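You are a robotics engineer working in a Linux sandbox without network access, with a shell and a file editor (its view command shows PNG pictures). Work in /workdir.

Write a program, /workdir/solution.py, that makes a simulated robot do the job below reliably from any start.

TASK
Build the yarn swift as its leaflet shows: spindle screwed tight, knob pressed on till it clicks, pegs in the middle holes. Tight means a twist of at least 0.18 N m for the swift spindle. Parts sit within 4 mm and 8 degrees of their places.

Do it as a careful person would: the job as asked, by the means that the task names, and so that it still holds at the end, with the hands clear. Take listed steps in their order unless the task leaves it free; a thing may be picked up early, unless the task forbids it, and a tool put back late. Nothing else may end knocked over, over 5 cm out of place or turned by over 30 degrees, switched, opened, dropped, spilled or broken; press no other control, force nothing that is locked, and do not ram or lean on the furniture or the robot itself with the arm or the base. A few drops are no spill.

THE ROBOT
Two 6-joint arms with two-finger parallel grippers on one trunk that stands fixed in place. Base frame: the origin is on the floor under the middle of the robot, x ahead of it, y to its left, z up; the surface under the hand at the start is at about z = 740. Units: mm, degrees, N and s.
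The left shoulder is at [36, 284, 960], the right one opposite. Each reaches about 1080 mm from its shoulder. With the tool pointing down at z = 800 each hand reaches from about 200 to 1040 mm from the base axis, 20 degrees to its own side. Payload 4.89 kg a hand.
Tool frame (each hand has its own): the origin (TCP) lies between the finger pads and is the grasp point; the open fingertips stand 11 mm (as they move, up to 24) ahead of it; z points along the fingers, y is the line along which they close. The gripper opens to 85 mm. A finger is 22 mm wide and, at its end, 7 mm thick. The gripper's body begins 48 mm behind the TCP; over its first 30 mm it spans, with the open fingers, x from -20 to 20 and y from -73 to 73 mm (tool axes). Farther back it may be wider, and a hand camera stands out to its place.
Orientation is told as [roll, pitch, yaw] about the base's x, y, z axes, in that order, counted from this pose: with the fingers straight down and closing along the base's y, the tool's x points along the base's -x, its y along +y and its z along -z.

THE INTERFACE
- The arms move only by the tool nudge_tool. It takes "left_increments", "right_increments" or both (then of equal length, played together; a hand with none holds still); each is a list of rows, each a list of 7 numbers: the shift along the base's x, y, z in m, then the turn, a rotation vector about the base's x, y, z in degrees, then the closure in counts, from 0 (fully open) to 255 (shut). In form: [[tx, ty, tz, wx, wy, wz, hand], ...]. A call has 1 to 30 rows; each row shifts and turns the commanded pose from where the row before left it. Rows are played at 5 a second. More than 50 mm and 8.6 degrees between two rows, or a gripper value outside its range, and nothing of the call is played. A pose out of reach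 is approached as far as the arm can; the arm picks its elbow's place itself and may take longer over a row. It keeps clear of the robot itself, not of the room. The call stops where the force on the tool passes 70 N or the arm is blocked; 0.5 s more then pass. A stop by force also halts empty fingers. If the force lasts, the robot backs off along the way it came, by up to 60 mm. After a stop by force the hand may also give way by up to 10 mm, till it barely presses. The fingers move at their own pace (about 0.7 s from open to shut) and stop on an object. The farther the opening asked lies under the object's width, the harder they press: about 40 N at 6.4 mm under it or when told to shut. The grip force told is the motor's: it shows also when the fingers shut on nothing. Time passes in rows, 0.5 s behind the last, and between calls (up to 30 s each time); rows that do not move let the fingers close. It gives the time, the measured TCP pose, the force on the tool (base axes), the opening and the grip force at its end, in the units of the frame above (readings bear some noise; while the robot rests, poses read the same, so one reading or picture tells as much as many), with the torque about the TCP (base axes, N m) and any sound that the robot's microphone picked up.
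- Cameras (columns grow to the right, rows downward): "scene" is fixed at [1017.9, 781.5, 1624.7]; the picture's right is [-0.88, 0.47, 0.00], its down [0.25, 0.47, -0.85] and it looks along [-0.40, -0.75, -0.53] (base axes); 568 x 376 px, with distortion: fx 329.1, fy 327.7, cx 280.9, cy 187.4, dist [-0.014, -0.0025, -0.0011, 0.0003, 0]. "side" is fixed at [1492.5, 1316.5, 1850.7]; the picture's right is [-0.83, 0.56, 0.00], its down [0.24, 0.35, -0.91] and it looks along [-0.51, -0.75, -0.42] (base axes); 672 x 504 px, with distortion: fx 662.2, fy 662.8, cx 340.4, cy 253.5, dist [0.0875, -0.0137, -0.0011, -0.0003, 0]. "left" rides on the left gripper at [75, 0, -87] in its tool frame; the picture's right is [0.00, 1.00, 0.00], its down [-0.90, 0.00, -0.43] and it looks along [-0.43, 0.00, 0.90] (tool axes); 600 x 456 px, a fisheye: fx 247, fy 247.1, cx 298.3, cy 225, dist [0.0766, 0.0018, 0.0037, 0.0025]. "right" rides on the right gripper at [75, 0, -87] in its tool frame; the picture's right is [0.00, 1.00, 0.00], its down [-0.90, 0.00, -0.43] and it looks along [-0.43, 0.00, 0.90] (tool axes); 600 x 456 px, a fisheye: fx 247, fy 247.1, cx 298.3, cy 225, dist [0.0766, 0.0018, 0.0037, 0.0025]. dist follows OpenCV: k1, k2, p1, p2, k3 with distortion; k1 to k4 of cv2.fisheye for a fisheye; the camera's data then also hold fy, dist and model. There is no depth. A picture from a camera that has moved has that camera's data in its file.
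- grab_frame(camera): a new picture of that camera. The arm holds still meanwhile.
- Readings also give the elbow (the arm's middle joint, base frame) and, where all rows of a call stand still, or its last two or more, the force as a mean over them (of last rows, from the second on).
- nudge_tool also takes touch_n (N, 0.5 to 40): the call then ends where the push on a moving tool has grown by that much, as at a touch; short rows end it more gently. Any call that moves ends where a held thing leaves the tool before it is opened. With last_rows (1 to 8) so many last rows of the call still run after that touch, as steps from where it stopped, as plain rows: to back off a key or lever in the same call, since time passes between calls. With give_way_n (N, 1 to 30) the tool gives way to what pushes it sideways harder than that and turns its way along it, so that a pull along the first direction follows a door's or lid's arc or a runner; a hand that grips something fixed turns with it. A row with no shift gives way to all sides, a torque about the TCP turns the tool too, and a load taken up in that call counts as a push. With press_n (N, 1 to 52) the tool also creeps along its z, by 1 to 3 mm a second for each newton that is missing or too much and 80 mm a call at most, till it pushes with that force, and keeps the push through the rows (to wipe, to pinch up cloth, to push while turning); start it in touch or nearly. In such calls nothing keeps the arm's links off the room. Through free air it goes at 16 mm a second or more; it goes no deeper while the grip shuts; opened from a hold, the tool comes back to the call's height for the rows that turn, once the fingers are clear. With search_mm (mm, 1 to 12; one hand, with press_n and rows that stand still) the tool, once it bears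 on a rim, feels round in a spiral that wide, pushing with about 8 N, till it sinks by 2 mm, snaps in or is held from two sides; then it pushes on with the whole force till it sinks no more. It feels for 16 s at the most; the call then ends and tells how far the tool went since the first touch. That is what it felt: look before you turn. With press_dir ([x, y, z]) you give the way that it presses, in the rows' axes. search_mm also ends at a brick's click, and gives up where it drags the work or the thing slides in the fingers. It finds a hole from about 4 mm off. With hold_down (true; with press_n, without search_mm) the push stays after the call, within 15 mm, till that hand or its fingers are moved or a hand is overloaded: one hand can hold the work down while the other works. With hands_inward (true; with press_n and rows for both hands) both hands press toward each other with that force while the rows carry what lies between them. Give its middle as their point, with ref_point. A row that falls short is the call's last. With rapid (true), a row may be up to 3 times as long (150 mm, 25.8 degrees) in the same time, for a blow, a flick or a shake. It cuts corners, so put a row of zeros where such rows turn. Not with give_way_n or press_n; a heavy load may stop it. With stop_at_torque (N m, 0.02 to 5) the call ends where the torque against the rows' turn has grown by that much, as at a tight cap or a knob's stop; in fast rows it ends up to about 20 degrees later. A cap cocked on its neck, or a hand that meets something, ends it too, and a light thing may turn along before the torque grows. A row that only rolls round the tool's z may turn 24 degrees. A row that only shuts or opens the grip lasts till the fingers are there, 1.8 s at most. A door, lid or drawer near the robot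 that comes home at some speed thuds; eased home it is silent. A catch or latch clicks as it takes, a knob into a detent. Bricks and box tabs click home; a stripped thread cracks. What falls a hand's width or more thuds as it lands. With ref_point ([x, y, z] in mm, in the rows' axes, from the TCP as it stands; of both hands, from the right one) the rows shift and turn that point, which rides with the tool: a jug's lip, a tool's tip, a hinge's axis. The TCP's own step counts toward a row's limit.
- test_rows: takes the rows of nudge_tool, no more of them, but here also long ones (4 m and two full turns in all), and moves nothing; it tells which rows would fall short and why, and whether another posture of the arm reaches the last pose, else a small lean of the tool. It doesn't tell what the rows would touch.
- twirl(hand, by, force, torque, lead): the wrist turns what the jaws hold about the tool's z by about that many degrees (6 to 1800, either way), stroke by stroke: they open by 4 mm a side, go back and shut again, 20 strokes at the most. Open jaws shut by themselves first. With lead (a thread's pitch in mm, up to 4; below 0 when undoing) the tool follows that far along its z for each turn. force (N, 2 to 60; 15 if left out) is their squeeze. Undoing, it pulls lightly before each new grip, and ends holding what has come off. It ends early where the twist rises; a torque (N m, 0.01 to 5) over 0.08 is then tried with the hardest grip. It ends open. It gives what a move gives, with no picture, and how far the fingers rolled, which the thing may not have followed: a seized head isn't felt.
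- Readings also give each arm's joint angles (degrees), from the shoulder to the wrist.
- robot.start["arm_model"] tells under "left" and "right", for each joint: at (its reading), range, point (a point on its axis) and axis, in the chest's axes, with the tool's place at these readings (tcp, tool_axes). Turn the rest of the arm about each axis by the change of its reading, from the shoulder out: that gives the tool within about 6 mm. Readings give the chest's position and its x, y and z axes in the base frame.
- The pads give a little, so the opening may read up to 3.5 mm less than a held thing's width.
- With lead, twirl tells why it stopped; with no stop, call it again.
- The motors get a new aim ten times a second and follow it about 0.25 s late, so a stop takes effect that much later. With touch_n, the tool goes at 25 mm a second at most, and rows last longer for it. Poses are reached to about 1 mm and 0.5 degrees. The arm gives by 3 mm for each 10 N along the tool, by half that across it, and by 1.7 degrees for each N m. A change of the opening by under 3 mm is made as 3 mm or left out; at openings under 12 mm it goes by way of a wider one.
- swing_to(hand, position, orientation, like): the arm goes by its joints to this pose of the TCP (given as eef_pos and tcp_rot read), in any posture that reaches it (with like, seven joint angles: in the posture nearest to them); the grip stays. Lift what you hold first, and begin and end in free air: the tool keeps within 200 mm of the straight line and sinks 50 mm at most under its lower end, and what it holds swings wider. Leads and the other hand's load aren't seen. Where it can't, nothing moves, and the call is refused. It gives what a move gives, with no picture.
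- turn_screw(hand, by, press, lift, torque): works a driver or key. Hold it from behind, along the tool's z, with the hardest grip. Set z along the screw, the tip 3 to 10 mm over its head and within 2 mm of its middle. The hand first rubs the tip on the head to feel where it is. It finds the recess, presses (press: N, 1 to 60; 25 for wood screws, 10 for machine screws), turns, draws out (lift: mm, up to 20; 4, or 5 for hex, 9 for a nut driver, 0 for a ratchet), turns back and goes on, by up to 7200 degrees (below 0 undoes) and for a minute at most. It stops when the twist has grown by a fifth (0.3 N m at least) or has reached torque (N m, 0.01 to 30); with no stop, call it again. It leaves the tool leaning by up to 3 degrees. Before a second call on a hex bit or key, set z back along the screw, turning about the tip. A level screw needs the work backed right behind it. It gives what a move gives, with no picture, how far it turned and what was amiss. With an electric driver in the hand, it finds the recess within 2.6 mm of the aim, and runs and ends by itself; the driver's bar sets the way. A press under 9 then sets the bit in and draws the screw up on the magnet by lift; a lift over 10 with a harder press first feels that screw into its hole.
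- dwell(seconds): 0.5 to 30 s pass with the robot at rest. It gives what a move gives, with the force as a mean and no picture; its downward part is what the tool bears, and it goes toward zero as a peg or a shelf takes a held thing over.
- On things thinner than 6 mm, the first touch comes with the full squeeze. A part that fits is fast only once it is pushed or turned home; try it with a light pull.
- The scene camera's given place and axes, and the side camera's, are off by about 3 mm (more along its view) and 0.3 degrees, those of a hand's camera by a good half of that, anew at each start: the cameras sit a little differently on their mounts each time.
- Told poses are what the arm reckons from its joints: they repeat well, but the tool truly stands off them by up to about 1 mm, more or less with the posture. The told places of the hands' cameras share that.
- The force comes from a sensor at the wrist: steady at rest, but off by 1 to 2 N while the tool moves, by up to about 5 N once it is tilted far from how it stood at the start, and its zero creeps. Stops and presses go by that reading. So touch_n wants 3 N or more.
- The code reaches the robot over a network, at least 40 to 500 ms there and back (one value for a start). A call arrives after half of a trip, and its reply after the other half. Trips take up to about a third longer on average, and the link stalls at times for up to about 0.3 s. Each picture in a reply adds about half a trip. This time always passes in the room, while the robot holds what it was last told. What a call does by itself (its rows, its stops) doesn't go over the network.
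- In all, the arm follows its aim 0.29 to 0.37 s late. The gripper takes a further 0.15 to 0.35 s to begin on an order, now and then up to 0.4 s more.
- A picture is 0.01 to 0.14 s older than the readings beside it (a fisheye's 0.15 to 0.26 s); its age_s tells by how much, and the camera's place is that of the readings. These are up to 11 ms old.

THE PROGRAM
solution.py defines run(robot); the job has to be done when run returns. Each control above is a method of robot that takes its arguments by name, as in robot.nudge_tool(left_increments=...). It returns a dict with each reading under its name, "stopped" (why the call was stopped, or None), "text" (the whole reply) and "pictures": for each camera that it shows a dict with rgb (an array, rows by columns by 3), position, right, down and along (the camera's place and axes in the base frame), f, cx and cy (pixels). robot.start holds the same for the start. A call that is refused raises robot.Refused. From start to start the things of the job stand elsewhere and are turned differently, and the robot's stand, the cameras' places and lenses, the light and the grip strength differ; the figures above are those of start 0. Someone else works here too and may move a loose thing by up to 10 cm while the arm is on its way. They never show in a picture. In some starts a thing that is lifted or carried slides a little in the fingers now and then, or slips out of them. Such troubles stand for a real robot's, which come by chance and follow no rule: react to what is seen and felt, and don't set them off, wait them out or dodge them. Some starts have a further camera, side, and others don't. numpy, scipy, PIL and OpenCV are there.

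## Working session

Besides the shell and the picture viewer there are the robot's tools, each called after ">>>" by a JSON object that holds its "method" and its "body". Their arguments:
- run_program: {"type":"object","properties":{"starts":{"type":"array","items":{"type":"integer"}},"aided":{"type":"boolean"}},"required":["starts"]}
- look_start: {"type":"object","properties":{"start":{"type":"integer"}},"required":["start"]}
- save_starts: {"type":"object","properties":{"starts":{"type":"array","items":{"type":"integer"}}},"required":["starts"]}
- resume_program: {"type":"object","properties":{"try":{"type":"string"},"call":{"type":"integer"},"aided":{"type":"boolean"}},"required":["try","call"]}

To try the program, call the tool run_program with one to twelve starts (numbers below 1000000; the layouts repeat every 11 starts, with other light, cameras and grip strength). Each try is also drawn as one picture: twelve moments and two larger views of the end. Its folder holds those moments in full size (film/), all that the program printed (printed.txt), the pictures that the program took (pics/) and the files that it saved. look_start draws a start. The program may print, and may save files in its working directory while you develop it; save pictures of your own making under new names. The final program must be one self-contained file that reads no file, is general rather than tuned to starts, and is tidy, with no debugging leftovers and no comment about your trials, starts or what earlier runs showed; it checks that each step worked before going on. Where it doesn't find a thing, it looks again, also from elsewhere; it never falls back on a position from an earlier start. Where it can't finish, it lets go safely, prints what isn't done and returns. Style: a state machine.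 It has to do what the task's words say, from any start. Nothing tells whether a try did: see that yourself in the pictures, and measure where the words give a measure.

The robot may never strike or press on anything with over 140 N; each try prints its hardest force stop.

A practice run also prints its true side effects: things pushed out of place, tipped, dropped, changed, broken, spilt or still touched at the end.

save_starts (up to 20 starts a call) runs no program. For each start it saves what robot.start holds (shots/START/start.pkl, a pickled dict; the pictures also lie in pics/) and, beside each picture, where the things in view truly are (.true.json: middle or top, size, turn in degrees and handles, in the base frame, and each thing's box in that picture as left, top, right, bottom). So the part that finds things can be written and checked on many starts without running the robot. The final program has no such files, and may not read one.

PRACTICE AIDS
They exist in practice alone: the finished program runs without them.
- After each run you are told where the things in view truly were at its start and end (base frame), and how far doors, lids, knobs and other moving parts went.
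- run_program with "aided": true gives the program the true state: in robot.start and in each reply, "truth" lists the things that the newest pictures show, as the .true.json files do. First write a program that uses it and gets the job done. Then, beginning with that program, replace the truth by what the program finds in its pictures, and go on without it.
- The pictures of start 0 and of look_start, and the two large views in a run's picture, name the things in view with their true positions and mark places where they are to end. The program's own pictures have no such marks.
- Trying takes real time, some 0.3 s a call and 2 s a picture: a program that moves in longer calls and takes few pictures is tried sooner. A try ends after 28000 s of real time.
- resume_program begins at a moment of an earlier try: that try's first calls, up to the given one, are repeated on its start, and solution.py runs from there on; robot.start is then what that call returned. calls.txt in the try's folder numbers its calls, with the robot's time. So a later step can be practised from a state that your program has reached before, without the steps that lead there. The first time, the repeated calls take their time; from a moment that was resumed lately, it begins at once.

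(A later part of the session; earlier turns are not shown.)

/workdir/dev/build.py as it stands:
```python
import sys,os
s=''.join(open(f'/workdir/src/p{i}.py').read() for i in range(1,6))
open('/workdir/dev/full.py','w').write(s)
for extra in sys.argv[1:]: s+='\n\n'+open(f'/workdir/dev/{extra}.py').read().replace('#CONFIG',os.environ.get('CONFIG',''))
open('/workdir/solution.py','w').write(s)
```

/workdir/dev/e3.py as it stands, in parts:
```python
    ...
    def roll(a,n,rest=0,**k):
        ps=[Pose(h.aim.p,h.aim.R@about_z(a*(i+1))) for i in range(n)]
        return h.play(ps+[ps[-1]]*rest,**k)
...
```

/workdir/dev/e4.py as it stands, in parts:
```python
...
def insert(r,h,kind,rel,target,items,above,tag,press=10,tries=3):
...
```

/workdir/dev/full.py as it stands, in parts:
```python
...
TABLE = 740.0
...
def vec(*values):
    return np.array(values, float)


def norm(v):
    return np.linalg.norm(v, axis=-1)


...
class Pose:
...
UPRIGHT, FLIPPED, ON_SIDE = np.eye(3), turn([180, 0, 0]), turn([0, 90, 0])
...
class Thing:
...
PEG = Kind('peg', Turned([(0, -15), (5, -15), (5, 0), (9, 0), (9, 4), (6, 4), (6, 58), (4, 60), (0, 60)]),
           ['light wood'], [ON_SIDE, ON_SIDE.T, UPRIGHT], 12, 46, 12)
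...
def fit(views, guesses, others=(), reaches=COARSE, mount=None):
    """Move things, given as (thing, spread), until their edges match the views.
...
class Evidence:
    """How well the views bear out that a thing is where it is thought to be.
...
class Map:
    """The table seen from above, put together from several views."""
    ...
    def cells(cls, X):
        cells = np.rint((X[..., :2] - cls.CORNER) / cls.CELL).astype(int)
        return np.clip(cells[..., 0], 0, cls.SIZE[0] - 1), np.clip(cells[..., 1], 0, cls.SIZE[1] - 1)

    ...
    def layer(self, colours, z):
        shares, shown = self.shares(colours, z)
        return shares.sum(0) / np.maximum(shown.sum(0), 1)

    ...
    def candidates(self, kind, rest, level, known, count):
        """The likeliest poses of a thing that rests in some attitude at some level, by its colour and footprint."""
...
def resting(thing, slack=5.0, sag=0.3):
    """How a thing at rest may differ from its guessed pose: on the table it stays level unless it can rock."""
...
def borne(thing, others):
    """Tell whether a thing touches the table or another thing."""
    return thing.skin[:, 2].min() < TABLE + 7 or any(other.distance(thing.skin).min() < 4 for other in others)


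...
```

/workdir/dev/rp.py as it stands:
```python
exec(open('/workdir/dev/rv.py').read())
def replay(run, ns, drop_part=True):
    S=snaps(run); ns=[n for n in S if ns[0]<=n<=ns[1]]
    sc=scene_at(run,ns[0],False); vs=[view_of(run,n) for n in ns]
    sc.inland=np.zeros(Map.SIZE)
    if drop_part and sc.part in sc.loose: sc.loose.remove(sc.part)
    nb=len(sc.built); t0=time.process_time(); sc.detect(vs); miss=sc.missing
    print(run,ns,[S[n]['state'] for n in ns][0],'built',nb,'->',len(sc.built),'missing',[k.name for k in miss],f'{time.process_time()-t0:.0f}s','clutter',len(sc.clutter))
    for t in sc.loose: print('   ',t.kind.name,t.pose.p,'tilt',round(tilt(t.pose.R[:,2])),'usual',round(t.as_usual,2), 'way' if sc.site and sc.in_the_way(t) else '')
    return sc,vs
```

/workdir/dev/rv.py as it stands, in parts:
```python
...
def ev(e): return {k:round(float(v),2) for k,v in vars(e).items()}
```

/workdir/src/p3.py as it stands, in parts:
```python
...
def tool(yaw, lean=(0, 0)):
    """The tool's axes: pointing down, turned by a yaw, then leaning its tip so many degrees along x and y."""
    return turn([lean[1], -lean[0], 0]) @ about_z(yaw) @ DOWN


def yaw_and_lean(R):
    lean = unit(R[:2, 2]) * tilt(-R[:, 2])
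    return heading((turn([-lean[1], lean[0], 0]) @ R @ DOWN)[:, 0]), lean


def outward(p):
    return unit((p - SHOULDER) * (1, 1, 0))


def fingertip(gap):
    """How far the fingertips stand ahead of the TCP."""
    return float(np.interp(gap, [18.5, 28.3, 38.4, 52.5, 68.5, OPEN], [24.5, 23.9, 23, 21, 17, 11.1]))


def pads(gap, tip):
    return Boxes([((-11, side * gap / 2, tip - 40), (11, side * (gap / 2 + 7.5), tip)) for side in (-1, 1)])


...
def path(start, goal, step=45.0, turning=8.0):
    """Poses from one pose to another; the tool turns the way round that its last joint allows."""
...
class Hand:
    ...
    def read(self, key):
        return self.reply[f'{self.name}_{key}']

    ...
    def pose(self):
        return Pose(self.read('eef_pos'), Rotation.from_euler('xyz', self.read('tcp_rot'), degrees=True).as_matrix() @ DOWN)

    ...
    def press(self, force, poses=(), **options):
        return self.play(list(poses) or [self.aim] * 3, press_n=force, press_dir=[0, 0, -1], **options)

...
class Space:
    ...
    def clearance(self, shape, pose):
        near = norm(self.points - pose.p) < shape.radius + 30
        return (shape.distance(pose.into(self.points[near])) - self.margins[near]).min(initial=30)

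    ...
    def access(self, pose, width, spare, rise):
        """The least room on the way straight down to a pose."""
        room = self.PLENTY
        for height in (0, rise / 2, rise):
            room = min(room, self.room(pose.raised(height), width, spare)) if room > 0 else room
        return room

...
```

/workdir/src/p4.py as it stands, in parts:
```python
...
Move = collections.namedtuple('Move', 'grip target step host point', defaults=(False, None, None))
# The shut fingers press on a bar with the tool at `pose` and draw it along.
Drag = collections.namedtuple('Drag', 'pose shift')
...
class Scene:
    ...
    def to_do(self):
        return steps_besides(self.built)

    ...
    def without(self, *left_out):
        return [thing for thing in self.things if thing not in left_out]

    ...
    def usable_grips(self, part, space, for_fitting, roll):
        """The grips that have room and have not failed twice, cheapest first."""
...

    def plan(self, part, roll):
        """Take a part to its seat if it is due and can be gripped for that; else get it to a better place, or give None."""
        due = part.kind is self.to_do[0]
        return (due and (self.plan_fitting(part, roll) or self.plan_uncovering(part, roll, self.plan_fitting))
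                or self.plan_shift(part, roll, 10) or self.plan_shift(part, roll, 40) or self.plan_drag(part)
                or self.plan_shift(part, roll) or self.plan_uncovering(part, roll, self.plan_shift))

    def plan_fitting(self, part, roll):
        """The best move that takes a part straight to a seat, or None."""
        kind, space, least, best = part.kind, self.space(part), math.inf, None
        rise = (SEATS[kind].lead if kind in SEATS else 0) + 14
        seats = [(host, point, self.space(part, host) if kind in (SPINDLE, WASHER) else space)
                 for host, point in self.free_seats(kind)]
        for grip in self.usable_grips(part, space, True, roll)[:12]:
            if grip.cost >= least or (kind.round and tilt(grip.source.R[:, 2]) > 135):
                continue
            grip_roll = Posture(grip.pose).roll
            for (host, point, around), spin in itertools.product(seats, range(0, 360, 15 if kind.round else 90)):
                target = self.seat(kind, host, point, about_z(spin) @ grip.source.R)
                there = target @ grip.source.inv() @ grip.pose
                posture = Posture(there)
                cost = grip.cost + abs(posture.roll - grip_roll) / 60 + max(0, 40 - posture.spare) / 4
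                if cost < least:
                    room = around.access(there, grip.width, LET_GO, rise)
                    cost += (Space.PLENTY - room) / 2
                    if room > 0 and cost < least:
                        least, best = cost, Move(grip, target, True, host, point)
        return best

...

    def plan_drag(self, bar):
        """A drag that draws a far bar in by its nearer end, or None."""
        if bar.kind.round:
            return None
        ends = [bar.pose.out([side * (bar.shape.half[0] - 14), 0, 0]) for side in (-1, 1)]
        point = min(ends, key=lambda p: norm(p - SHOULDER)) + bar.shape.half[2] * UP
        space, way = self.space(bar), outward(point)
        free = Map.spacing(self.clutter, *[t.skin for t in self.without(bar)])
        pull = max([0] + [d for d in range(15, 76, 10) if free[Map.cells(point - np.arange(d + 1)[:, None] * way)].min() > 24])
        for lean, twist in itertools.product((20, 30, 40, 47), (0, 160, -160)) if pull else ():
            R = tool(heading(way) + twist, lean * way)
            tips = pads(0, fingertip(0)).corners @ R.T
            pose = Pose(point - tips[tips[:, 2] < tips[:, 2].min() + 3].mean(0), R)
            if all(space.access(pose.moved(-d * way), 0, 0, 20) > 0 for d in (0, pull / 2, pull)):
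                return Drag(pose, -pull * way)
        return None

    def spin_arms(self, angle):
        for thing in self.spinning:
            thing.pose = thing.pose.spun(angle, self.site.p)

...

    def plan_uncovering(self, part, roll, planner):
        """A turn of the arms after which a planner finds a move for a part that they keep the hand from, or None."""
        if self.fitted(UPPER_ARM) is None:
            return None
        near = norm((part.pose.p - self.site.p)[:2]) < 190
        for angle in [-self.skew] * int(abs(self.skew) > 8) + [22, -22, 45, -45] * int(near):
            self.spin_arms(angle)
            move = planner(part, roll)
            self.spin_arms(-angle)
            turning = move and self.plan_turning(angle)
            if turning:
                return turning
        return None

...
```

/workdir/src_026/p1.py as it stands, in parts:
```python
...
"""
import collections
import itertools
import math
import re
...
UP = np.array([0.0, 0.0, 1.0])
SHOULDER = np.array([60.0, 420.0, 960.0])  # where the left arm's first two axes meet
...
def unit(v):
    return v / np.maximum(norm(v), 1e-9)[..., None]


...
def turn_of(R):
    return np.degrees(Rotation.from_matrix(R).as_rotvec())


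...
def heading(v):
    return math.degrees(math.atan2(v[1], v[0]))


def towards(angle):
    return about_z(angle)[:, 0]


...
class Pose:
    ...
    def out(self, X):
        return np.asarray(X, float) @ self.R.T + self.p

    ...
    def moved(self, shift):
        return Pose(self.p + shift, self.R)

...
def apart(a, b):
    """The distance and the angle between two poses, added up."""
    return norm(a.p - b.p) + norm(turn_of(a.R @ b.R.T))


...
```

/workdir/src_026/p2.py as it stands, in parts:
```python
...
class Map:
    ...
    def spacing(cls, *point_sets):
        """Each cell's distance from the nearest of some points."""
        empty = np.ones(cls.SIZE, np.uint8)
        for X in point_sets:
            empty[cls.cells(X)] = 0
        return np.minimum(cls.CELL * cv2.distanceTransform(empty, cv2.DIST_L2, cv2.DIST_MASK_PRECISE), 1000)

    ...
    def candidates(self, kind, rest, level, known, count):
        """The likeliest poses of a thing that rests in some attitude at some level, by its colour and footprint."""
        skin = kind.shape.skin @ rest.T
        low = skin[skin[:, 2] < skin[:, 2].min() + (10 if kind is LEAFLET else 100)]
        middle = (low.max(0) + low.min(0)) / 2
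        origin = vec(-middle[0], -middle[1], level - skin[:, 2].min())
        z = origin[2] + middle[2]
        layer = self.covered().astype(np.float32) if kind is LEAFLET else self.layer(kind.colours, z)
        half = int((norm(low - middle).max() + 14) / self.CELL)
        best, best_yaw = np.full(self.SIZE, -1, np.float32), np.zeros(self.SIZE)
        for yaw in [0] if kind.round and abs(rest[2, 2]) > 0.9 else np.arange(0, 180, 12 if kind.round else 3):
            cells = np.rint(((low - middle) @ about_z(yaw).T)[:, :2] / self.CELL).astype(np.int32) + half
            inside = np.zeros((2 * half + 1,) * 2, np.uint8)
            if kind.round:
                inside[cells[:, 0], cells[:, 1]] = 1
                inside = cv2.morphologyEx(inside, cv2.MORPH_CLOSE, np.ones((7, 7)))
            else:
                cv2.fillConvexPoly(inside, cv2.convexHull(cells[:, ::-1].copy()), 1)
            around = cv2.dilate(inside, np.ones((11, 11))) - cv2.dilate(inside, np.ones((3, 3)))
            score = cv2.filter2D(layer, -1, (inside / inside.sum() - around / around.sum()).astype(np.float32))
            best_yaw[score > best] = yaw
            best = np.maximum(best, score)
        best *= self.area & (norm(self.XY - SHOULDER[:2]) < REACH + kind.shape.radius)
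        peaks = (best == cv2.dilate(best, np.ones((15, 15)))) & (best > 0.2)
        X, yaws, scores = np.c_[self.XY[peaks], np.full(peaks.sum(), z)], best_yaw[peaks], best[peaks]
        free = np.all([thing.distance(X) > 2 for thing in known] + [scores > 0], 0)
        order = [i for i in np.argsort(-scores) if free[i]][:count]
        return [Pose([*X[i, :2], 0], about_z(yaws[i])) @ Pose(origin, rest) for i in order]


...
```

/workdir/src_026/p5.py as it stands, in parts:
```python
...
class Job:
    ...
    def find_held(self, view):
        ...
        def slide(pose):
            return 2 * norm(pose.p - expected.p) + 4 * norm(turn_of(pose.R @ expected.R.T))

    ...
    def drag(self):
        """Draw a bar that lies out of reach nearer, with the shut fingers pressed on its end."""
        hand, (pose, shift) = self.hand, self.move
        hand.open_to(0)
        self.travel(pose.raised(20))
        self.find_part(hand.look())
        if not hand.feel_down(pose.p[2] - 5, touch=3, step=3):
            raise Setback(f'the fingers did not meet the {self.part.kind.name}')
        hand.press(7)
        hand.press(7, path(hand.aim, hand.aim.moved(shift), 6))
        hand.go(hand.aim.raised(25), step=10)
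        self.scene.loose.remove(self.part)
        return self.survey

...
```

View /tmp/a.png

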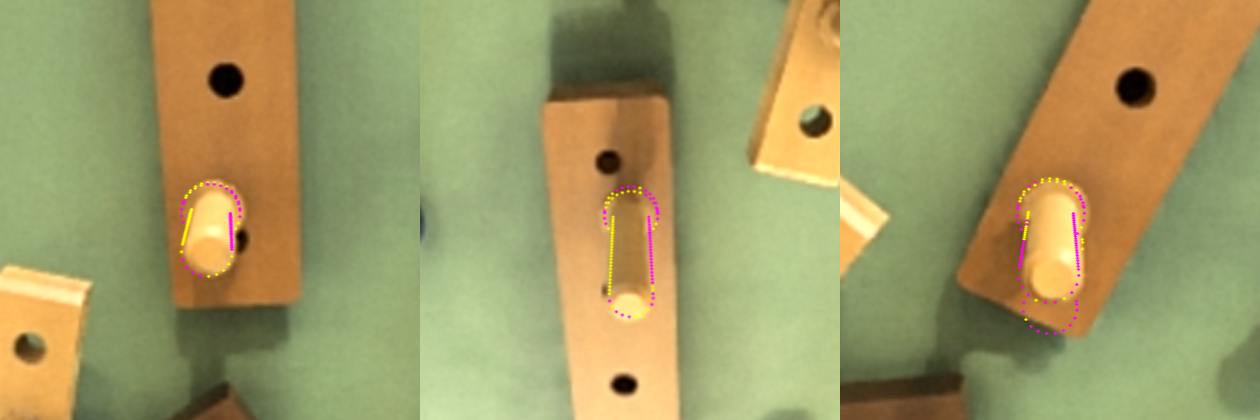

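```bash
cd /workdir && cat > /tmp/t21.py <<'E'
exec(open('/workdir/dev/rp.py').read())
run='027_start133'
ims=[]
for rng in ((594,615),(618,645)):
    sc,vs=replay(run,rng)
    plan=Map(vs,sc.inland>0,sc.things)
    for z in (803,820,832):
        L=plan.layer(PEG.colours,z); i,j=Map.cells(vec(523,-72)); ims.append(cv2.resize((255*L[i-30:i+30,j-30:j+30]).astype(np.uint8),None,fx=3,fy=3,interpolation=0))
    print([p.p for p in plan.candidates(PEG,UPRIGHT,TABLE+22,sc.things,5)])
    for z in (777,781):
      for off in (0,4):
        t=Thing(PEG,Pose((523+off,-72,z))); fit(vs,[(t,resting(t))],sc.things); print(t.pose.p,ev(Evidence(vs,t,sc.things)),borne(t,sc.things))
cv2.imwrite('/tmp/a.png',np.hstack(ims))
E
OMP_NUM_THREADS=1 python3 /tmp/t21.py
```

```text
027_start133 [594, 597, 600, 603, 606, 609, 612, 615] survey built 10 -> 10 missing ['peg'] 31s clutter 448
    roller [697.3 -80.  763.6] tilt 0 usual 1.0 
    roller [622.4 -49.5 763.2] tilt 0 usual 1.0 
    roller [752.9 -54.5 763.5] tilt 0 usual 1.0 
    roller [452.7 101.9 763.3] tilt 0 usual 1.0 
[array([510.1, -62. , 777. ])]
[524.3 -71.6 779.2] {'shown': 4.79, 'colour': 0.8, 'bare': 0.0, 'edges': 0.74, 'votes': 271.0, 'good': 1.0} True
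[524.3 -71.6 779.2] {'shown': 4.79, 'colour': 0.8, 'bare': 0.0, 'edges': 0.75, 'votes': 275.0, 'good': 1.0} True
[524.2 -71.4 781.6] {'shown': 4.79, 'colour': 0.81, 'bare': 0.0, 'edges': 0.77, 'votes': 301.0, 'good': 1.0} True
[524.3 -71.4 781.5] {'shown': 4.79, 'colour': 0.81, 'bare': 0.0, 'edges': 0.79, 'votes': 305.0, 'good': 1.0} True
027_start133 [618, 621, 624, 627, 630, 633, 636, 639, 642, 645] survey built 10 -> 10 missing ['peg'] 43s clutter 608
    roller [752.4 -54.6 763.3] tilt 0 usual 1.0 
    roller [622.  -49.4 763.3] tilt 0 usual 1.0 
    roller [697.2 -79.8 763.3] tilt 0 usual 1.0 
    roller [452.3 102.  763.2] tilt 0 usual 1.0 
[array([514.1, -88. , 777. ]), array([538.1, -94. , 777. ])]
[524.3 -71.9 779.6] {'shown': 7.57, 'colour': 0.76, 'bare': 0.0, 'edges': 0.72, 'votes': 432.0, 'good': 1.0} True
[524.3 -71.9 779.6] {'shown': 7.57, 'colour': 0.76, 'bare': 0.0, 'edges': 0.72, 'votes': 434.0, 'good': 1.0} True
[524.3 -71.8 782.2] {'shown': 7.54, 'colour': 0.77, 'bare': 0.0, 'edges': 0.77, 'votes': 513.0, 'good': 1.0} True
[524.3 -71.8 782.2] {'shown': 7.54, 'colour': 0.77, 'bare': 0.0, 'edges': 0.77, 'votes': 517.0, 'good': 1.0} True
```

View /tmp/a.png

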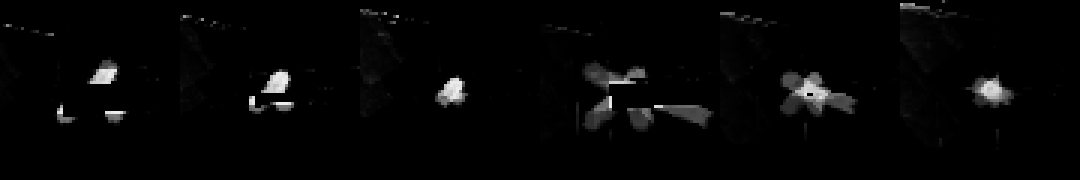

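```bash
cd /workdir && cat > /tmp/t22.py <<'E'
import re,glob,numpy as np
np.set_printoptions(precision=1,suppress=True)
V=lambda s:np.array(s.split(),float)
for d in sorted(glob.glob('/workdir/runs/02[3-7]_*')):
    try: L=open(d+'/log.txt').read().split('\n')
    except: continue
    st='';R=[]
    def flush():
        if ' align ' in st and len(R)>20:
            R0=R[:28]; e0=R0[0]; exp=e0['p']-e0['d']
            # swing estimate unknown; approximate
            best=max(R0,key=lambda r:(r['good'],r['v']-2*np.linalg.norm(r['p']-exp)))
            print(d[-12:],st.split()[0],st.split(' align ')[1],'| first d',e0['d'],'edges',e0['e'],'v',e0['v'],'err',e0['err'],'| best v',best['v'],'edges',best['e'],'shift',best['p']-exp,'err',best['err'])
    for l in L:
        if l.startswith('#'): flush(); st=l;R=[]
        m=re.match(r'\s+refit (.*?) \[(.*?)\] d \[(.*?)\] w \[(.*?)\].*edges (\S+) votes (\S+) (BAD)? ?err \[(.*?)\]',l)
        if m and ' align ' in st and m[1]==st.split(' align ')[1]: R.append(dict(p=V(m[2]),d=V(m[3]),e=float(m[5]),v=int(m[6]),good=not m[7],err=V(m[8])))
E
python3 /tmp/t22.py | cut -c1-220; grep -c " align " runs/02[3-7]_*/log.txt | awk -F: '{s+=$2} END {print s}'
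```

```text
026_start120 #416 peg | first d [ 0.3 -0.4  0. ] edges 0.54 v 25 err [ 0.3 -0.7 -0.2] | best v 35 edges 0.69 shift [-0.3  0.5  2.1] err [-0.2  0.2  1.9]
026_start121 #47 lower foot | first d [ 0.2 -0.   0. ] edges 0.53 v 56 err [ 0.8  0.9 -0.1] | best v 72 edges 0.67 shift [0.2 0.  0.1] err [0.8 0.9 0. ]
026_start121 #135 spindle | first d [ 0.7 -0.3  0.7] edges 0.62 v 56 err [-1.2 -0.1  0.3] | best v 72 edges 0.76 shift [ 1.7 -0.7 -1.1] err [-0.4 -0.4 -1.5]
026_start122 #76 upper foot | first d [0. 0. 0.] edges 0.0 v -8 err [ 0.1 -0.9  4.3] | best v 66 edges 0.89 shift [ 1.4  0.6 -2. ] err [ 1.5 -0.3  2.3]
026_start122 #134 spindle | first d [ 1.1 -0.9  1.1] edges 0.9 v 81 err [ 1.5 -0.8  1. ] | best v 85 edges 0.89 shift [ 0.7 -0.3  1.5] err [ 1.1 -0.2  1.4]
026_start122 #318 lower arm | first d [-0.4  0.4  0.2] edges 0.53 v 82 err [ 0.2 -0.5  0.4] | best v 109 edges 0.69 shift [-0.5  0.   1.4] err [ 0.1 -0.9  1.6]
026_start122 #437 upper arm | first d [-0.7 -1.   0.2] edges 0.79 v 104 err [0.7 0.3 1.3] | best v 118 edges 0.97 shift [-1.1 -1.   1.2] err [0.3 0.3 2.3]
026_start122 #463 knob | first d [0. 0. 0.] edges 0.1 v -13 err [ -0.4   1.  -46.9] | best v 4 edges 0.39 shift [-1.8 -3.1 -3.7] err [ -2.2  -2.1 -50.6]
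026_start122 #467 knob | first d [0. 0. 0.] edges 0.05 v -22 err [ -1.4   0.7 -47.7] | best v -8 edges 0.2 shift [ 0.  -1.5  0. ] err [ -1.4  -0.8 -47.7]
026_start122 #508 knob | first d [0.2 0.4 0. ] edges 0.52 v 14 err [-0.6  0.3  1.1] | best v 14 edges 0.52 shift [0.2 0.4 0. ] err [-0.6  0.3  1.1]
026_start122 #535 knob | first d [0.7 1.  0.7] edges 0.75 v 22 err [-0.5  0.4  1.2] | best v 24 edges 0.83 shift [0.8 1.3 0.6] err [-0.3  0.6  1.1]
026_start122 #652 peg | first d [ 0.1 -0.2  0. ] edges 0.54 v 26 err [ 0.8 -1.6 -0.3] | best v 34 edges 0.69 shift [0.1 0.8 2.5] err [ 0.8 -0.6  2.2]
026_start123 #358 peg | first d [ 0.3 -0.8  0. ] edges 0.65 v 26 err [ 0.8 -0.5 -0.3] | best v 26 edges 0.65 shift [ 0.3 -0.8  0. ] err [ 0.8 -0.5 -0.3]
026_start123 #386 peg | first d [ 0.4 -1.3  0. ] edges 0.59 v 23 err [ 0.7 -0.4  0.1] | best v 34 edges 0.72 shift [ 0.5 -1.5  0.6] err [ 0.9 -0.5  0.7]
026_start123 #415 peg | first d [0. 0. 0.] edges 0.37 v 3 err [0.6 0.5 0.2] | best v 28 edges 0.63 shift [ 0.5 -1.7  0.9] err [ 1.1 -1.1  1.1]
026_start124 #76 upper foot | first d [-0.9  0.5  0.1] edges 0.56 v 61 err [-0.2 -0.3  0.5] | best v 69 edges 0.89 shift [-1.5  0.7  1.2] err [-0.8 -0.1  1.6]
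026_start124 #124 spindle | first d [-0.3 -0.9  1. ] edges 0.79 v 79 err [-0.3 -0.6  1.3] | best v 81 edges 0.84 shift [-0.1 -0.3  1.2] err [-0.1  0.   1.5]
026_start124 #294 upper arm | first d [-0.6 -0.7  0.2] edges 0.78 v 103 err [-1.   0.   0.7] | best v 119 edges 0.97 shift [-0.8 -0.9  1. ] err [-1.2 -0.2  1.5]
026_start125 #46 upper foot | first d [0.5 1.  0.1] edges 0.85 v 69 err [ 1.  -0.1  1. ] | best v 71 edges 0.89 shift [0.8 1.1 1. ] err [1.3 0.  1.9]
026_start125 #211 lower arm | first d [0.3 0.7 0.2] edges 0.83 v 134 err [ 1.  -0.2  1. ] | best v 134 edges 0.83 shift [0.3 0.7 0.2] err [ 1.  -0.2  1. ]
026_start125 #381 peg | first d [0.1 0.2 0. ] edges 0.5 v 13 err [ 1.1 -0.6  0.4] | best v 13 edges 0.5 shift [0.1 0.2 0. ] err [ 1.1 -0.6  0.4]
026_start126 #240 lower arm | first d [0. 0. 0.] edges 0.25 v 5 err [-0.   0.7  3.6] | best v 119 edges 0.75 shift [ 0.3 -1.  -2.7] err [ 0.3 -0.3  0.9]
026_start126 #243 lower arm | first d [0.1 0.9 0.1] edges 0.78 v 118 err [0.1 0.3 0.8] | best v 118 edges 0.78 shift [0.1 0.9 0.1] err [0.1 0.3 0.8]
026_start126 #268 upper arm | first d [0. 0. 0.] edges 0.25 v -37 err [-0.3 -0.6  6.4] | best v 162 edges 0.98 shift [ 1.1  1.  -4.7] err [0.8 0.4 1.7]
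026_start127 #294 upper arm | first d [0. 0. 0.] edges 0.37 v 58 err [-0.7  0.1  6.2] | best v 230 edges 0.97 shift [-0.1  0.6 -4. ] err [-0.8  0.7  2.2]
026_start127 #325 upper arm | first d [-1.  -0.2  0.2] edges 0.97 v 114 err [-0.1  0.2  0.9] | best v 114 edges 0.97 shift [-1.  -0.2  0.2] err [-0.1  0.2  0.9]
026_start127 #441 peg | first d [ 0.2 -0.8  0. ] edges 0.64 v 29 err [ 0.4 -0.5 -0.2] | best v 29 edges 0.64 shift [ 0.2 -0.8  0. ] err [ 0.4 -0.5 -0.2]
026_start127 #523 roller | first d [ 1.3 -0.6  0.1] edges 0.65 v 48 err [ 0.9 -0.4 -2.8] | best v 58 edges 0.72 shift [ 1.4 -0.5  0.6] err [ 1.  -0.3 -2.3]
027_start128 #123 upper foot | first d [-0.7  1.1 -0.2] edges 0.85 v 71 err [-0.7 -0.7 -0.5] | best v 71 edges 0.85 shift [-0.7  1.1 -0.2] err [-0.7 -0.7 -0.5]
027_start128 #152 spindle | first d [-0.9 -1.   0.2] edges 0.79 v 67 err [-1.2 -0.7 -0.9] | best v 81 edges 0.85 shift [-1.2 -1.2 -0.2] err [-1.4 -0.9 -1.1]
027_start128 #248 spindle | first d [-1.5 -0.6  1.3] edges 0.85 v 73 err [-1.2  0.   1.4] | best v 73 edges 0.82 shift [-0.8  0.2  1.4] err [-0.6  0.7  1.5]
027_start128 #399 lower arm | first d [ 0.3  0.2 -0. ] edges 0.45 v 79 err [-0.7  0.5  1.4] | best v 119 edges 0.75 shift [ 0.3  0.4 -0.5] err [-0.7  0.7  0.9]
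027_start128 #494 upper arm | first d [-0.8  0.5 -0.3] edges 0.97 v 169 err [-1.2 -0.3  0.3] | best v 169 edges 0.97 shift [-0.8  0.5 -0.3] err [-1.2 -0.3  0.3]
027_start128 #844 peg | first d [-0.6  1.1  0. ] edges 0.66 v 76 err [-0.8 -0.1  0.9] | best v 78 edges 0.66 shift [-0.1  0.8 -0.7] err [-0.3 -0.4  0.2]
027_start130 #125 spindle | first d [0.7 0.4 0. ] edges 0.69 v 50 err [ 1.1 -0.2  0.1] | best v 57 edges 0.74 shift [ 1.5  0.7 -0.9] err [ 1.9  0.1 -0.9]
027_start130 #223 spindle | first d [ 0.3 -1.2  1.1] edges 0.63 v 49 err [-0.2  0.3  2.6] | best v 65 edges 0.76 shift [ 1.4 -2.4 -2.8] err [ 0.7 -0.8 -1.3]
027_start130 #508 upper arm | first d [0. 0. 0.] edges 0.29 v -5 err [0.8 0.3 5.6] | best v 119 edges 0.97 shift [-0.1  0.1 -3.3] err [0.7 0.4 2.3]
027_start130 #573 peg | first d [0. 0. 0.] edges 0.21 v -3 err [0.6 0.1 0.1] | best v 23 edges 0.64 shift [ 0.6 -0.6  1.7] err [ 1.3 -0.4  1.8]
027_start130 #644 peg | first d [-0.1 -0.5  0. ] edges 0.53 v 7 err [ 2.1 -1.   0.3] | best v 12 edges 0.55 shift [-1.2  0.1  2.2] err [ 0.8 -0.2  2.5]
027_start130 #675 peg | first d [ 0.2 -0.3  0. ] edges 0.53 v 23 err [2.2 0.  0.1] | best v 34 edges 0.69 shift [-0.7 -0.1  1.1] err [1.2 0.3 1.2]
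027_start130 #706 roller | first d [ 0.4  0.4 -0. ] edges 0.51 v 25 err [ 2.3 -0.6  0.1] | best v 50 edges 0.66 shift [ 1.1  0.2 -1. ] err [ 3.  -0.8 -0.9]
027_start130 #796 roller | first d [ 0.3 -0.7  0.6] edges 0.51 v 54 err [ 2.  -0.2  1. ] | best v 96 edges 0.81 shift [ 0.5 -1.   0.4] err [ 2.2 -0.5  0.8]
027_start130 #854 roller | first d [ 1.3 -1.1  0.1] edges 0.51 v 19 err [ 2.4 -0.2 -1.4] | best v 39 edges 0.61 shift [ 0.3 -0.6  2.4] err [1.4 0.3 0.9]
027_start130 #861 roller | first d [ 0.6 -0.3 -0.1] edges 0.51 v 10 err [1.5 0.5 0.3] | best v 38 edges 0.61 shift [ 0.7 -0.4 -0.2] err [1.6 0.4 0.2]
027_start130 #872 roller | first d [0. 0. 0.] edges 0.31 v -35 err [-9.1  6.2 -7.7] | best v 31 edges 0.51 shift [ 7.2 -4.6  7.4] err [-1.9  1.6 -0.3]
027_start130 #875 roller | first d [-0.1 -0.   0. ] edges 0.45 v 5 err [-4.3  2.7 -6.7] | best v 44 edges 0.71 shift [ 2.9 -1.6  6.6] err [-1.3  1.1 -0.1]
027_start130 #888 roller | first d [0. 0. 0.] edges 0.09 v -67 err [ -6.   13.3 -32.6] | best v -30 edges 0.16 shift [ 5.6 -9.8  2.5] err [ -0.4   3.5 -30.1]
027_start130 #942 roller | first d [ 0.3 -0.8  0.1] edges 0.47 v 36 err [-1.2  0.8  2. ] | best v 88 edges 0.71 shift [ 5.5 -0.4 -2.7] err [ 4.   1.2 -0.8]
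027_start130 #946 roller | first d [0.1 0.4 0.2] edges 0.46 v 12 err [ 0.6  0.5 -3.8] | best v 96 edges 0.89 shift [ 0.8 -0.4  2.6] err [ 1.3 -0.3 -1.4]
027_start130 #973 roller | first d [-0.2  0.9 -0. ] edges 0.7 v 59 err [ 1.2 -0.8  0.9] | best v 66 edges 0.69 shift [-0.2  0.2 -1. ] err [ 1.2 -1.5 -0.1]
027_start130 #999 roller | first d [ 0.3 -0.6  0.4] edges 0.55 v 53 err [0.6 0.7 1.4] | best v 89 edges 0.84 shift [ 0.8 -0.8  0.2] err [1.1 0.5 1.2]
027_start131 #47 lower foot | first d [0.1 0.4 0.1] edges 0.53 v 62 err [1.9 1.6 0.5] | best v 65 edges 0.57 shift [-0.1  0.4  0.5] err [1.7 1.6 0.9]
027_start131 #137 spindle | first d [1.2 0.5 0.9] edges 0.77 v 64 err [0.5 1.1 1.2] | best v 64 edges 0.77 shift [1.2 0.5 0.9] err [0.5 1.1 1.2]
027_start131 #221 washer | first d [0.2 0.3 0. ] edges 0.54 v 32 err [1.3 0.7 0.1] | best v 43 edges 0.65 shift [ 1.   0.3 -1.4] err [ 2.1  0.7 -1.3]
027_start131 #402 peg | first d [ 0.2 -0.1  0. ] edges 0.52 v 15 err [ 1.5 -0.7 -0.2] | best v 15 edges 0.52 shift [ 0.2 -0.1  0. ] err [ 1.5 -0.7 -0.2]
027_start133 #173 spindle | first d [ 0.8 -0.5 -0. ] edges 0.68 v 51 err [-0.   1.2  1.4] | best v 55 edges 0.7 shift [ 0.5  0.1 -0.9] err [-0.3  1.8  0.4]
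027_start133 #200 spindle | first d [1.2 0.1 0.5] edges 0.77 v 75 err [ 0.7 -0.5  1.1] | best v 95 edges 0.89 shift [0.7 1.  0.9] err [0.1 0.5 1.5]
027_start133 #430 upper arm | first d [0.6 1.1 0.2] edges 0.74 v 74 err [0.3 0.7 0.6] | best v 118 edges 0.97 shift [0.1 1.3 1.5] err [-0.2  0.9  1.9]
027_start133 #493 peg | first d [ 0.3 -0.5  0. ] edges 0.51 v 20 err [ 1.1 -0.3  0.1] | best v 30 edges 0.65 shift [-0.2  1.   3.4] err [0.5 1.4 3.5]
027_start133 #520 peg | first d [-0.1  0.2  0. ] edges 0.5 v 14 err [ 0.7 -1.4 -0.1] | best v 22 edges 0.64 shift [-0.2  0.   0. ] err [ 0.7 -1.9 -0.1]
027_start133 #554 peg | first d [-0.1  0.2  0. ] edges 0.54 v 16 err [ 1.1 -0.5 -0.1] | best v 23 edges 0.62 shift [-0.1  1.4  2.3] err [1.1 0.6 2.2]
508
```

```bash
cd /workdir && cat > /tmp/e8.py <<'E'
import sys; sys.path.insert(0,'/workdir/dev'); from ed import sub
sub('/workdir/src/p2.py',[
("""        z = origin[2] + middle[2]
""","""        z = origin[2] + (middle[2] if np.ptp(low[:, 2]) < 50 else low[:, 2].max() - 6)
""")])
sub('/workdir/src/p5.py',[
("return 2 * norm(pose.p - expected.p) + 4 * norm(turn_of(pose.R @ expected.R.T))","return 4 * apart(pose, expected)"),
('''"""Draw a bar that lies out of reach nearer, with the shut fingers pressed on its end."""''','''"""Draw a part that cannot be gripped along the table, with the shut fingers pressed on it."""'''),
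("""        hand.press(7)
        hand.press(7, path(hand.aim, hand.aim.moved(shift), 6))
""","""        force = 4 if self.part.kind.round else 7
        hand.press(force)
        hand.press(force, path(hand.aim, hand.aim.moved(shift), 6))
""")])
sub('/workdir/src/p4.py',[
("# The shut fingers press on a bar with the tool at `pose` and draw it along.","# The shut fingers press on a part with the tool at `pose` and draw it along."),
(("    def plan(self, part, roll):","    def plan_fitting"),
'''    def plan(self, part, roll):
        """Take a part to its seat if it is due and can be gripped for that; else get it to a better place, or give None."""
        fitting = [self.plan_fitting, functools.partial(self.plan_uncovering, self.plan_fitting)]
        readying = [functools.partial(self.plan_shift, limit=limit) for limit in (10, 40)]
        shifting = [self.plan_shift, functools.partial(self.plan_uncovering, self.plan_shift)]
        dragging = [self.plan_drag, functools.partial(self.plan_uncovering, self.plan_drag)]
        planners = fitting * (part.kind is self.to_do[0]) + readying + (shifting + dragging if part.kind.round else dragging[:1] + shifting)
        return next(filter(None, (planner(part, roll) for planner in planners)), None)

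'''),
(("    def plan_drag(self, bar):","    def spin_arms"),
'''    def bar_pulls(self, bar):
        """The nearer end of a bar, and how far it can be drawn towards the robot."""
        ends = [bar.pose.out([side * (bar.shape.half[0] - 14), 0, 0]) for side in (-1, 1)]
        point = min(ends, key=lambda p: norm(p - SHOULDER)) + bar.shape.half[2] * UP
        way, free = -outward(point), Map.spacing(self.clutter, *[t.skin for t in self.without(bar)])
        pulls = [d for d in range(15, 76, 10) if free[Map.cells(point + np.arange(d + 1)[:, None] * way)].min() > 24]
        return [(point, pull * way) for pull in pulls[-1:]]

    def round_pulls(self, part):
        """Points on top of a low round part, and shifts that would draw it into the open without making it roll."""
        skin, space, pulls = part.skin, self.space(part), []
        middle, axis = (skin.min(0) + skin.max(0)) / 2, part.pose.R[:, 2]
        for angle in range(0, 360, 180 if abs(axis[2]) < 0.7 else 30) if np.ptp(skin[:, 2]) < 34 else ():
            way = towards(heading(axis) + angle)
            point = middle + 0.4 * ((skin - middle) @ way).max() * way
            point[2] = skin[norm((skin - point)[:, :2]) < 9, 2].max(initial=middle[2])
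            rooms = [space.clearance(part.shape, part.pose.moved(d * way)) - d / 4 for d in (10, 25, 40, 55)]
            if min(rooms) > -2 and self.inland[Map.cells(middle + 55 * way)] > 30:
                pulls.append((rooms[-1], point, 55 * way))
        return [pull[1:] for pull in sorted(pulls, key=lambda pull: -pull[0])]

    def plan_drag(self, part, roll):
        """A drag that draws a far bar in or a round part out of a tight spot, or None."""
        space = self.space(part)
        for point, shift in self.round_pulls(part) if part.kind.round else self.bar_pulls(part):
            for lean, twist in itertools.product((20, 30, 40, 47), (0, 160, -160)):
                R = tool(heading(-shift) + twist, lean * unit(-shift))
                tips = pads(0, fingertip(0)).corners @ R.T
                pose = Pose(point - tips[tips[:, 2] < tips[:, 2].min() + 3].mean(0), R)
                if all(space.access(pose.moved(t * shift), 0, 0, 20) > 0 for t in (0, 0.5, 1)):
                    return Drag(pose, shift)
        return None

'''),
("def plan_uncovering(self, part, roll, planner):","def plan_uncovering(self, planner, part, roll):"),
])
sub('/workdir/src/p1.py',[("import collections\n","import collections\nimport functools\n")])
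E
python3 /tmp/e8.py && python3 dev/build.py && cat > /tmp/t19.py <<'E'
exec(open('/workdir/dev/rp.py').read())
run='027_start128'; sc,vs=replay(run,(897,912))
part=[t for t in sc.loose if t.kind is PEG][0]; print('skew',sc.skew,sc.site.p,sc.site.yaw)
print(sc.round_pulls(part), sc.inland[Map.cells(part.pose.p)])
for angle in (0,22,-22,45,-45):
    sc.spin_arms(angle); t0=time.time()
    d=sc.plan_drag(part,0)
    sc.spin_arms(-angle)
    print(angle,d and (d.pose.p,yaw_and_lean(d.pose.R),d.shift))
t0=time.time(); print(sc.plan(part,0),time.time()-t0)
run='027_start133'; sc,vs=replay(run,(594,615))
E
OMP_NUM_THREADS=1 python3 /tmp/t19.py
```

```text
027_start128 [897, 900, 903, 906, 909, 912] survey built 10 -> 10 missing [] 12s clutter 1070
    roller [ 618.5 -192.1  762.5] tilt 0 usual 1.0 
    roller [ 546.8 -191.3  762.8] tilt 0 usual 1.0 
    roller [511.  -96.1 762.8] tilt 0 usual 1.0 
    roller [ 380.1 -132.6  762.8] tilt 0 usual 1.0 
    peg [718.3  42.8 750. ] tilt 92 usual -1.0 
skew 0.6400337470189825 [691.7 -36.6 740. ] 45.40850360377862
[] 42.0
0 None
22 None
-22 None
45 None
-45 None
None 3.3419687747955322
027_start133 [594, 597, 600, 603, 606, 609, 612, 615] survey built 10 -> 10 missing [] 21s clutter 448
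    roller [697.3 -80.  763.6] tilt 0 usual 1.0 
    roller [622.4 -49.5 763.2] tilt 0 usual 1.0 
    roller [752.9 -54.5 763.5] tilt 0 usual 1.0 
    roller [452.7 101.9 763.3] tilt 0 usual 1.0 
    peg [524.3 -71.6 779.2] tilt 0 usual -0.01 
```

```bash
cd /workdir && cat > /tmp/e9.py <<'E'
import sys; sys.path.insert(0,'/workdir/dev'); from ed import sub
sub('/workdir/src/p4.py',[
(("    def round_pulls(self, part):","    def plan_drag"),
'''    def round_pulls(self, part):
        """Points on top of a low round part, and shifts that would draw it into the open without making it roll."""
        skin, space, axis = part.skin, self.space(part), part.pose.R[:, 2]
        middle, pulls = (skin.min(0) + skin.max(0)) / 2, []
        ways = [towards(heading(axis) + angle) for angle in range(0, 360, 180 if abs(axis[2]) < 0.7 else 30)]
        for way, pull in itertools.product(ways, (55, 40, 28)) if np.ptp(skin[:, 2]) < 34 else ():
            point = middle + 0.4 * ((skin - middle) @ way).max() * way
            point[2] = skin[norm((skin - point)[:, :2]) < 9, 2].max(initial=middle[2])
            rooms = [space.clearance(part.shape, part.pose.moved(d * way)) - d / 5 for d in np.linspace(0, pull, 5)[1:]]
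            if min(rooms) > -2 and self.inland[Map.cells(middle + pull * way)] > 24:
                pulls.append((pull + rooms[-1], point, pull * way))
        return [option[1:] for option in sorted(pulls, key=lambda option: -option[0])]

''')])
E
python3 /tmp/e9.py && python3 dev/build.py && sed -i '$d' /tmp/t19.py && cat >> /tmp/t19.py <<'E'
pickle.dump((sc.inland,),open('/tmp/inl.pkl','wb'))
p=part.pose; space=sc.space(part); way=-p.R[:,2]*(1,1,0)
print([(round(space.clearance(part.shape,p.moved(d*way))),sc.inland[Map.cells(p.out([0,0,22])+d*way)]) for d in range(0,60,10)])
for d in (28,40):
  part.pose=p.moved(d*way)
  for angle in (0,22,45):
    sc.spin_arms(angle); print(d,angle,len(sc.usable_grips(part,sc.space(part),False,0))); sc.spin_arms(-angle)
E
OMP_NUM_THREADS=1 python3 /tmp/t19.py | tail -16
```

```text
    peg [718.3  42.8 750. ] tilt 92 usual -1.0 
skew 0.6400337470189825 [691.7 -36.6 740. ] 45.40850360377862
[(array([714.7,  36.5, 758.7]), array([19.3, 35. ,  0. ])), (array([714.7,  36.5, 758.7]), array([13.5, 24.5,  0. ]))] 42.0
0 None
22 (array([713.7,  34.8, 785.5]), (-118.8985538791959, array([ -9.7, -17.5])), array([19.3, 35. ,  0. ]))
-22 None
45 None
-45 None
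Turning(grip=Grip(cost=np.float64(1.2154438279162876), source=<__main__.Pose object at 0x7fae2533ebd0>, pose=<__main__.Pose object at 0x7fae25589f70>, width=np.float64(28.00000000000007), spare=16), angle=22) 4.2732555866241455
[(0, np.float32(60.0)), (2, np.float32(52.0)), (5, np.float32(42.0)), (7, np.float32(34.0)), (10, np.float32(26.0)), (12, np.float32(16.0))]
28 0 0
28 22 18
28 45 0
40 0 0
40 22 30
40 45 0
```

```bash
cd /workdir && cat dev/dry.py | head -60; (OMP_NUM_THREADS=1 timeout 550 python3 dev/dry.py 0 1 2 3 4 5 > /tmp/d1.txt 2>&1 &) ; OMP_NUM_THREADS=1 timeout 550 python3 dev/dry.py 6 7 8 10 12 31 > /tmp/d2.txt 2>&1; sleep 15; cut -c1-200 /tmp/d1.txt /tmp/d2.txt | head -120
```

```text
import sys,pickle,time,os,copy
sys.path.insert(0,'/workdir/dev')
exec(open('/workdir/dev/full.py').read())
np.set_printoptions(precision=1,suppress=True,linewidth=200)
KINDS={k.name:k for k in set(STEPS)|{BLOCK,LEAFLET}}
def load(f,mount=Pose()):
    pic,o=pickle.load(open(f,'rb'))
    t=Pose(o['left_eef_pos'],Rotation.from_euler('xyz',o['left_tcp_rot'],degrees=True).as_matrix()@DOWN); g=o['left_finger_gap']
    v=View(pic,mount,[t.out(X) for X in blinds(g)]); v.rgb=pic['rgb']; return v
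def scene_of(n):
    f=f'/tmp/scene{n}.pkl'
    if not os.path.exists(f):
        sc=Scene(); t0=time.process_time(); sc.detect([load(f'/workdir/runs/017_start{n}/v{k}.pkl') for k in range(6)]); miss=sc.missing; print('detect',n,[k.name for k in miss],time.process_time()-t0)
        pickle.dump(([(t.kind.name,t.pose.p,t.pose.R) for t in sc.loose],[(t.kind.name,t.pose.p,t.pose.R) for t in sc.fixtures],sc.clutter,sc.inland),open(f,'wb'))
    return pickle.load(open(f,'rb'))
class Fake:
    class Refused(Exception): pass
    def __init__(s):
        s.start={'left_eef_pos':[613,185,1084],'left_tcp_rot':[0,0,0],'left_finger_gap':85.3,'right_eef_pos':[684,-338,985],'right_tcp_rot':[0,0,0],'right_finger_gap':85.3,'text':'','stopped':None,'left_moment':[0,0,0]}
        s.last=dict(s.start); s.t=0; s.job=None; s.state=''; s.turned=0; s.worst=99; s.pics=0
    def nudge_tool(s,left_increments=None,right_increments=None,**o):
        name='left' if left_increments else 'right'; rows=left_increments or right_increments
        r=dict(s.last); p=vec(*r[name+'_eef_pos']); R=Rotation.from_euler('xyz',r[name+'_tcp_rot'],degrees=True).as_matrix()@DOWN
        r['stopped']=None; r['text']=''; job=s.job
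        for row in rows:
            d,w=vec(*row[:3])*1000,vec(*row[3:6])
            if norm(d)>50 or (norm(w)>8.6 and not (norm(w)<=24 and norm(np.cross(unit(w),R[:,2]))<.02 and norm(d)<1)): print('   !!!! REFUSED',s.state,d,w); raise s.Refused('row')
            q0=Posture(Pose(p,R)).roll
            p=p+d; R=turn(w)@R; s.t+=max(.2,norm(d)/25 if 'touch_n' in o else 0)
            if name=='left':
                q=Posture(Pose(p,R))
                if q.spare<0 or abs(q.roll-q0)>30: print('   !!!! reach',s.state,p,q.spare,q.roll,q0)
                if s.state=='screw' and 'press_n' in o: s.turned-=w[2]
                if job.scene.things and s.state not in('screw','press_knob','drag','turn_arms'):
                    sp=job.scene.space(job.part) if s.state in ('pick','carry','align','lower','release') else job.scene.space()
                    g=r['left_finger_gap']; c=min(sp.clearance(pads(g,fingertip(g)),Pose(p,R)),sp.clearance(gripper_body(g,fingertip(g)),Pose(p,R)))
                    if c<0 and not (s.state in('lower','release') and job.part.kind in(SPINDLE,WASHER)): print('   !!!! hit',s.state,p,round(c,1))
        s.t+=.9
        r[name+'_eef_pos']=list(p); r[name+'_tcp_rot']=list(Rotation.from_matrix(R@DOWN).as_euler('xyz',degrees=True))
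        gap=85.3*(1-rows[-1][6]/255)
        if rows[-1][6]==255 and s.state in('pick','carry','align','lower','release','screw','turn_arms') and (s.last[name+'_finger_gap']>5): gap=SPINDLE.width if s.state=='screw' else job.move.grip.width
        r[name+'_finger_gap']=gap
        if s.state=='drag' and 'touch_n' in o: r['stopped']='touch'
        if s.state=='drag' and 'press_n' in o:
            sh=sum(vec(*row[:3]) for row in rows)*1000*.8; b=job.part
            if norm(sh)>1:
                ends=sorted([b.pose.out([k*126,0,0]) for k in(-1,1)],key=lambda e:norm(e-SHOULDER)); far=b.pose.p+(ends[1]-b.pose.p)*.35
                new=ends[0]+sh; u=unit(far-new); b.pose=Pose(new+126*u,about_z(heading(u))@b.kind.rests[0])
        if s.state=='press_knob' and o.get('press_n',0)>30: r['text']='heard: snap'
        r['left_moment']=[0,0,max(0,(s.turned-1870)*.028) if s.state=='screw' else 0]
        if o.get('stop_at_torque',1)<.5 and s.turned>1870: s.turned=1875; r['stopped']='torque'; r['left_moment']=[0,0,.14]
        s.last=r; return r
class Good:
    def __init__(s,*a): s.good=True; s.edges=1; s.shown=1; s.bare=0; s.votes=1; s.colour=1
class V:
    def __init__(s,p): s.camera=s.told=p
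def dry(n,verbose=True):
    data=scene_of(n); G=globals(); saved={k:G[k] for k in('fit','Evidence')}
    G['fit']=lambda *a,**k:None; G['Evidence']=Good
    robot=Fake(); job=robot.job=Job(robot)
   Drag upper arm [1051.3  -76.6] [-70.2  26.3   0. ]
  shift upper arm  [1030.3  -50.2] -> [860. -48.] spare 16 lean 42 roll 116 117 reach 18 186 room 14.0 0.3s
The yarn swift is built.
start 0 moves 17 time 864 pics 103 cpu 19
  shift spindle    [ 452.8 -141.2] -> [ 428. -144.] spare 16 lean 0 roll -60 -57 reach 243 245 room 14.0 0.6s
   Drag upper arm [1030.3   47.5] [-72.8  18.2   0. ]
  shift upper arm  [1013.9   60.7] -> [872.  48.] spare 16 lean 42 roll 94 81 reach 10 100 room 14.0 0.5s
The yarn swift is built.
start 1 moves 18 time 895 pics 108 cpu 21
  shift roller     [651.8 -63.7] -> [ 620. -108.] spare 16 lean 0 roll -1 3 reach 160 155 room 14.0 1.2s
  shift upper arm  [964.  -19.1] -> [908.   0.] spare 16 lean 42 roll 90 89 reach 11 70 room 14.0 0.3s
The yarn swift is built.
start 2 moves 17 time 846 pics 100 cpu 23
  shift upper arm  [991.5  27. ] -> [908.  48.] spare 16 lean 42 roll 92 77 reach 11 43 room 14.0 0.4s
The yarn swift is built.
start 3 moves 16 time 830 pics 95 cpu 18
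  shift spindle    [410.2 -92. ] -> [416. -60.] spare 16 lean 25 roll -61 4 reach 388 436 room 12.9 1.9s
  shift upper arm  [978.4  -2.8] -> [848.  72.] spare 16 lean 42 roll 100 93 reach 15 158 room 14.0 0.5s
The yarn swift is built.
start 4 moves 16 time 824 pics 95 cpu 20
  shift spindle    [ 469.5 -166. ] -> [ 452. -180.] spare 16 lean 0 roll -74 -72 reach 212 208 room 14.0 0.6s
The yarn swift is built.
start 5 moves 16 time 805 pics 95 cpu 18
  shift roller     [ 574.8 -160.6] -> [ 536. -240.] spare 16 lean 0 roll -7 0 reach 149 111 room 14.0 1.3s
   Drag upper arm [1054.4  -53.5] [-70.8  24.7   0. ]
  shift upper arm  [1034.6  -29.4] -> [812. -48.] spare 16 lean 42 roll 112 101 reach 12 183 room 14.0 0.3s
The yarn swift is built.
start 6 moves 18 time 888 pics 108 cpu 22
  shift roller     [681.7 -50.6] -> [ 548. -132.] spare 16 lean 0 roll -3 8 reach 145 188 room 14.0 1.3s
  shift roller     [608.1 -90.3] -> [ 548. -204.] spare 16 lean 0 roll 3 12 reach 176 132 room 13.8 1.4s
  shift spindle    [ 658.  -230.7] -> [ 680. -180.] spare 16 lean 0 roll -2 -95 reach 42 63 room 14.0 1.2s
   Drag upper arm [ 962.3 -131.9] [-68.   31.6   0. ]
The yarn swift is built.
start 7 moves 19 time 983 pics 113 cpu 27
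  shift spindle    [ 368.6 -142.5] -> [ 356. -144.] spare 16 lean 0 roll -60 -28 reach 287 282 room 13.7 0.8s
   Drag upper arm [977.9  41.9] [-72.3  19.8   0. ]
The yarn swift is built.
start 8 moves 17 time 869 pics 103 cpu 21
   Drag upper arm [1005.4   72.2] [-73.   17.2   0. ]
The yarn swift is built.
start 10 moves 16 time 845 pics 98 cpu 19
  shift spindle    [ 446.1 -135.4] -> [ 428. -156.] spare 16 lean 0 roll -58 -55 reach 251 237 room 14.0 0.6s
   Drag upper arm [1022.9   53.4] [-72.8  17.9   0. ]
  shift upper arm  [1006.6   66.3] -> [860.  48.] spare 16 lean 42 roll 97 85 reach 8 109 room 14.0 0.4s
The yarn swift is built.
start 12 moves 18 time 885 pics 108 cpu 20
  shift spindle    [ 561.3 -163.5] -> [ 560. -180.] spare 16 lean 0 roll -67 54 reach 157 141 room 14.0 1.7s
   Drag upper arm [972.   14.2] [-71.8  21.7   0. ]
The yarn swift is built.
start 31 moves 17 time 863 pics 103 cpu 20
```

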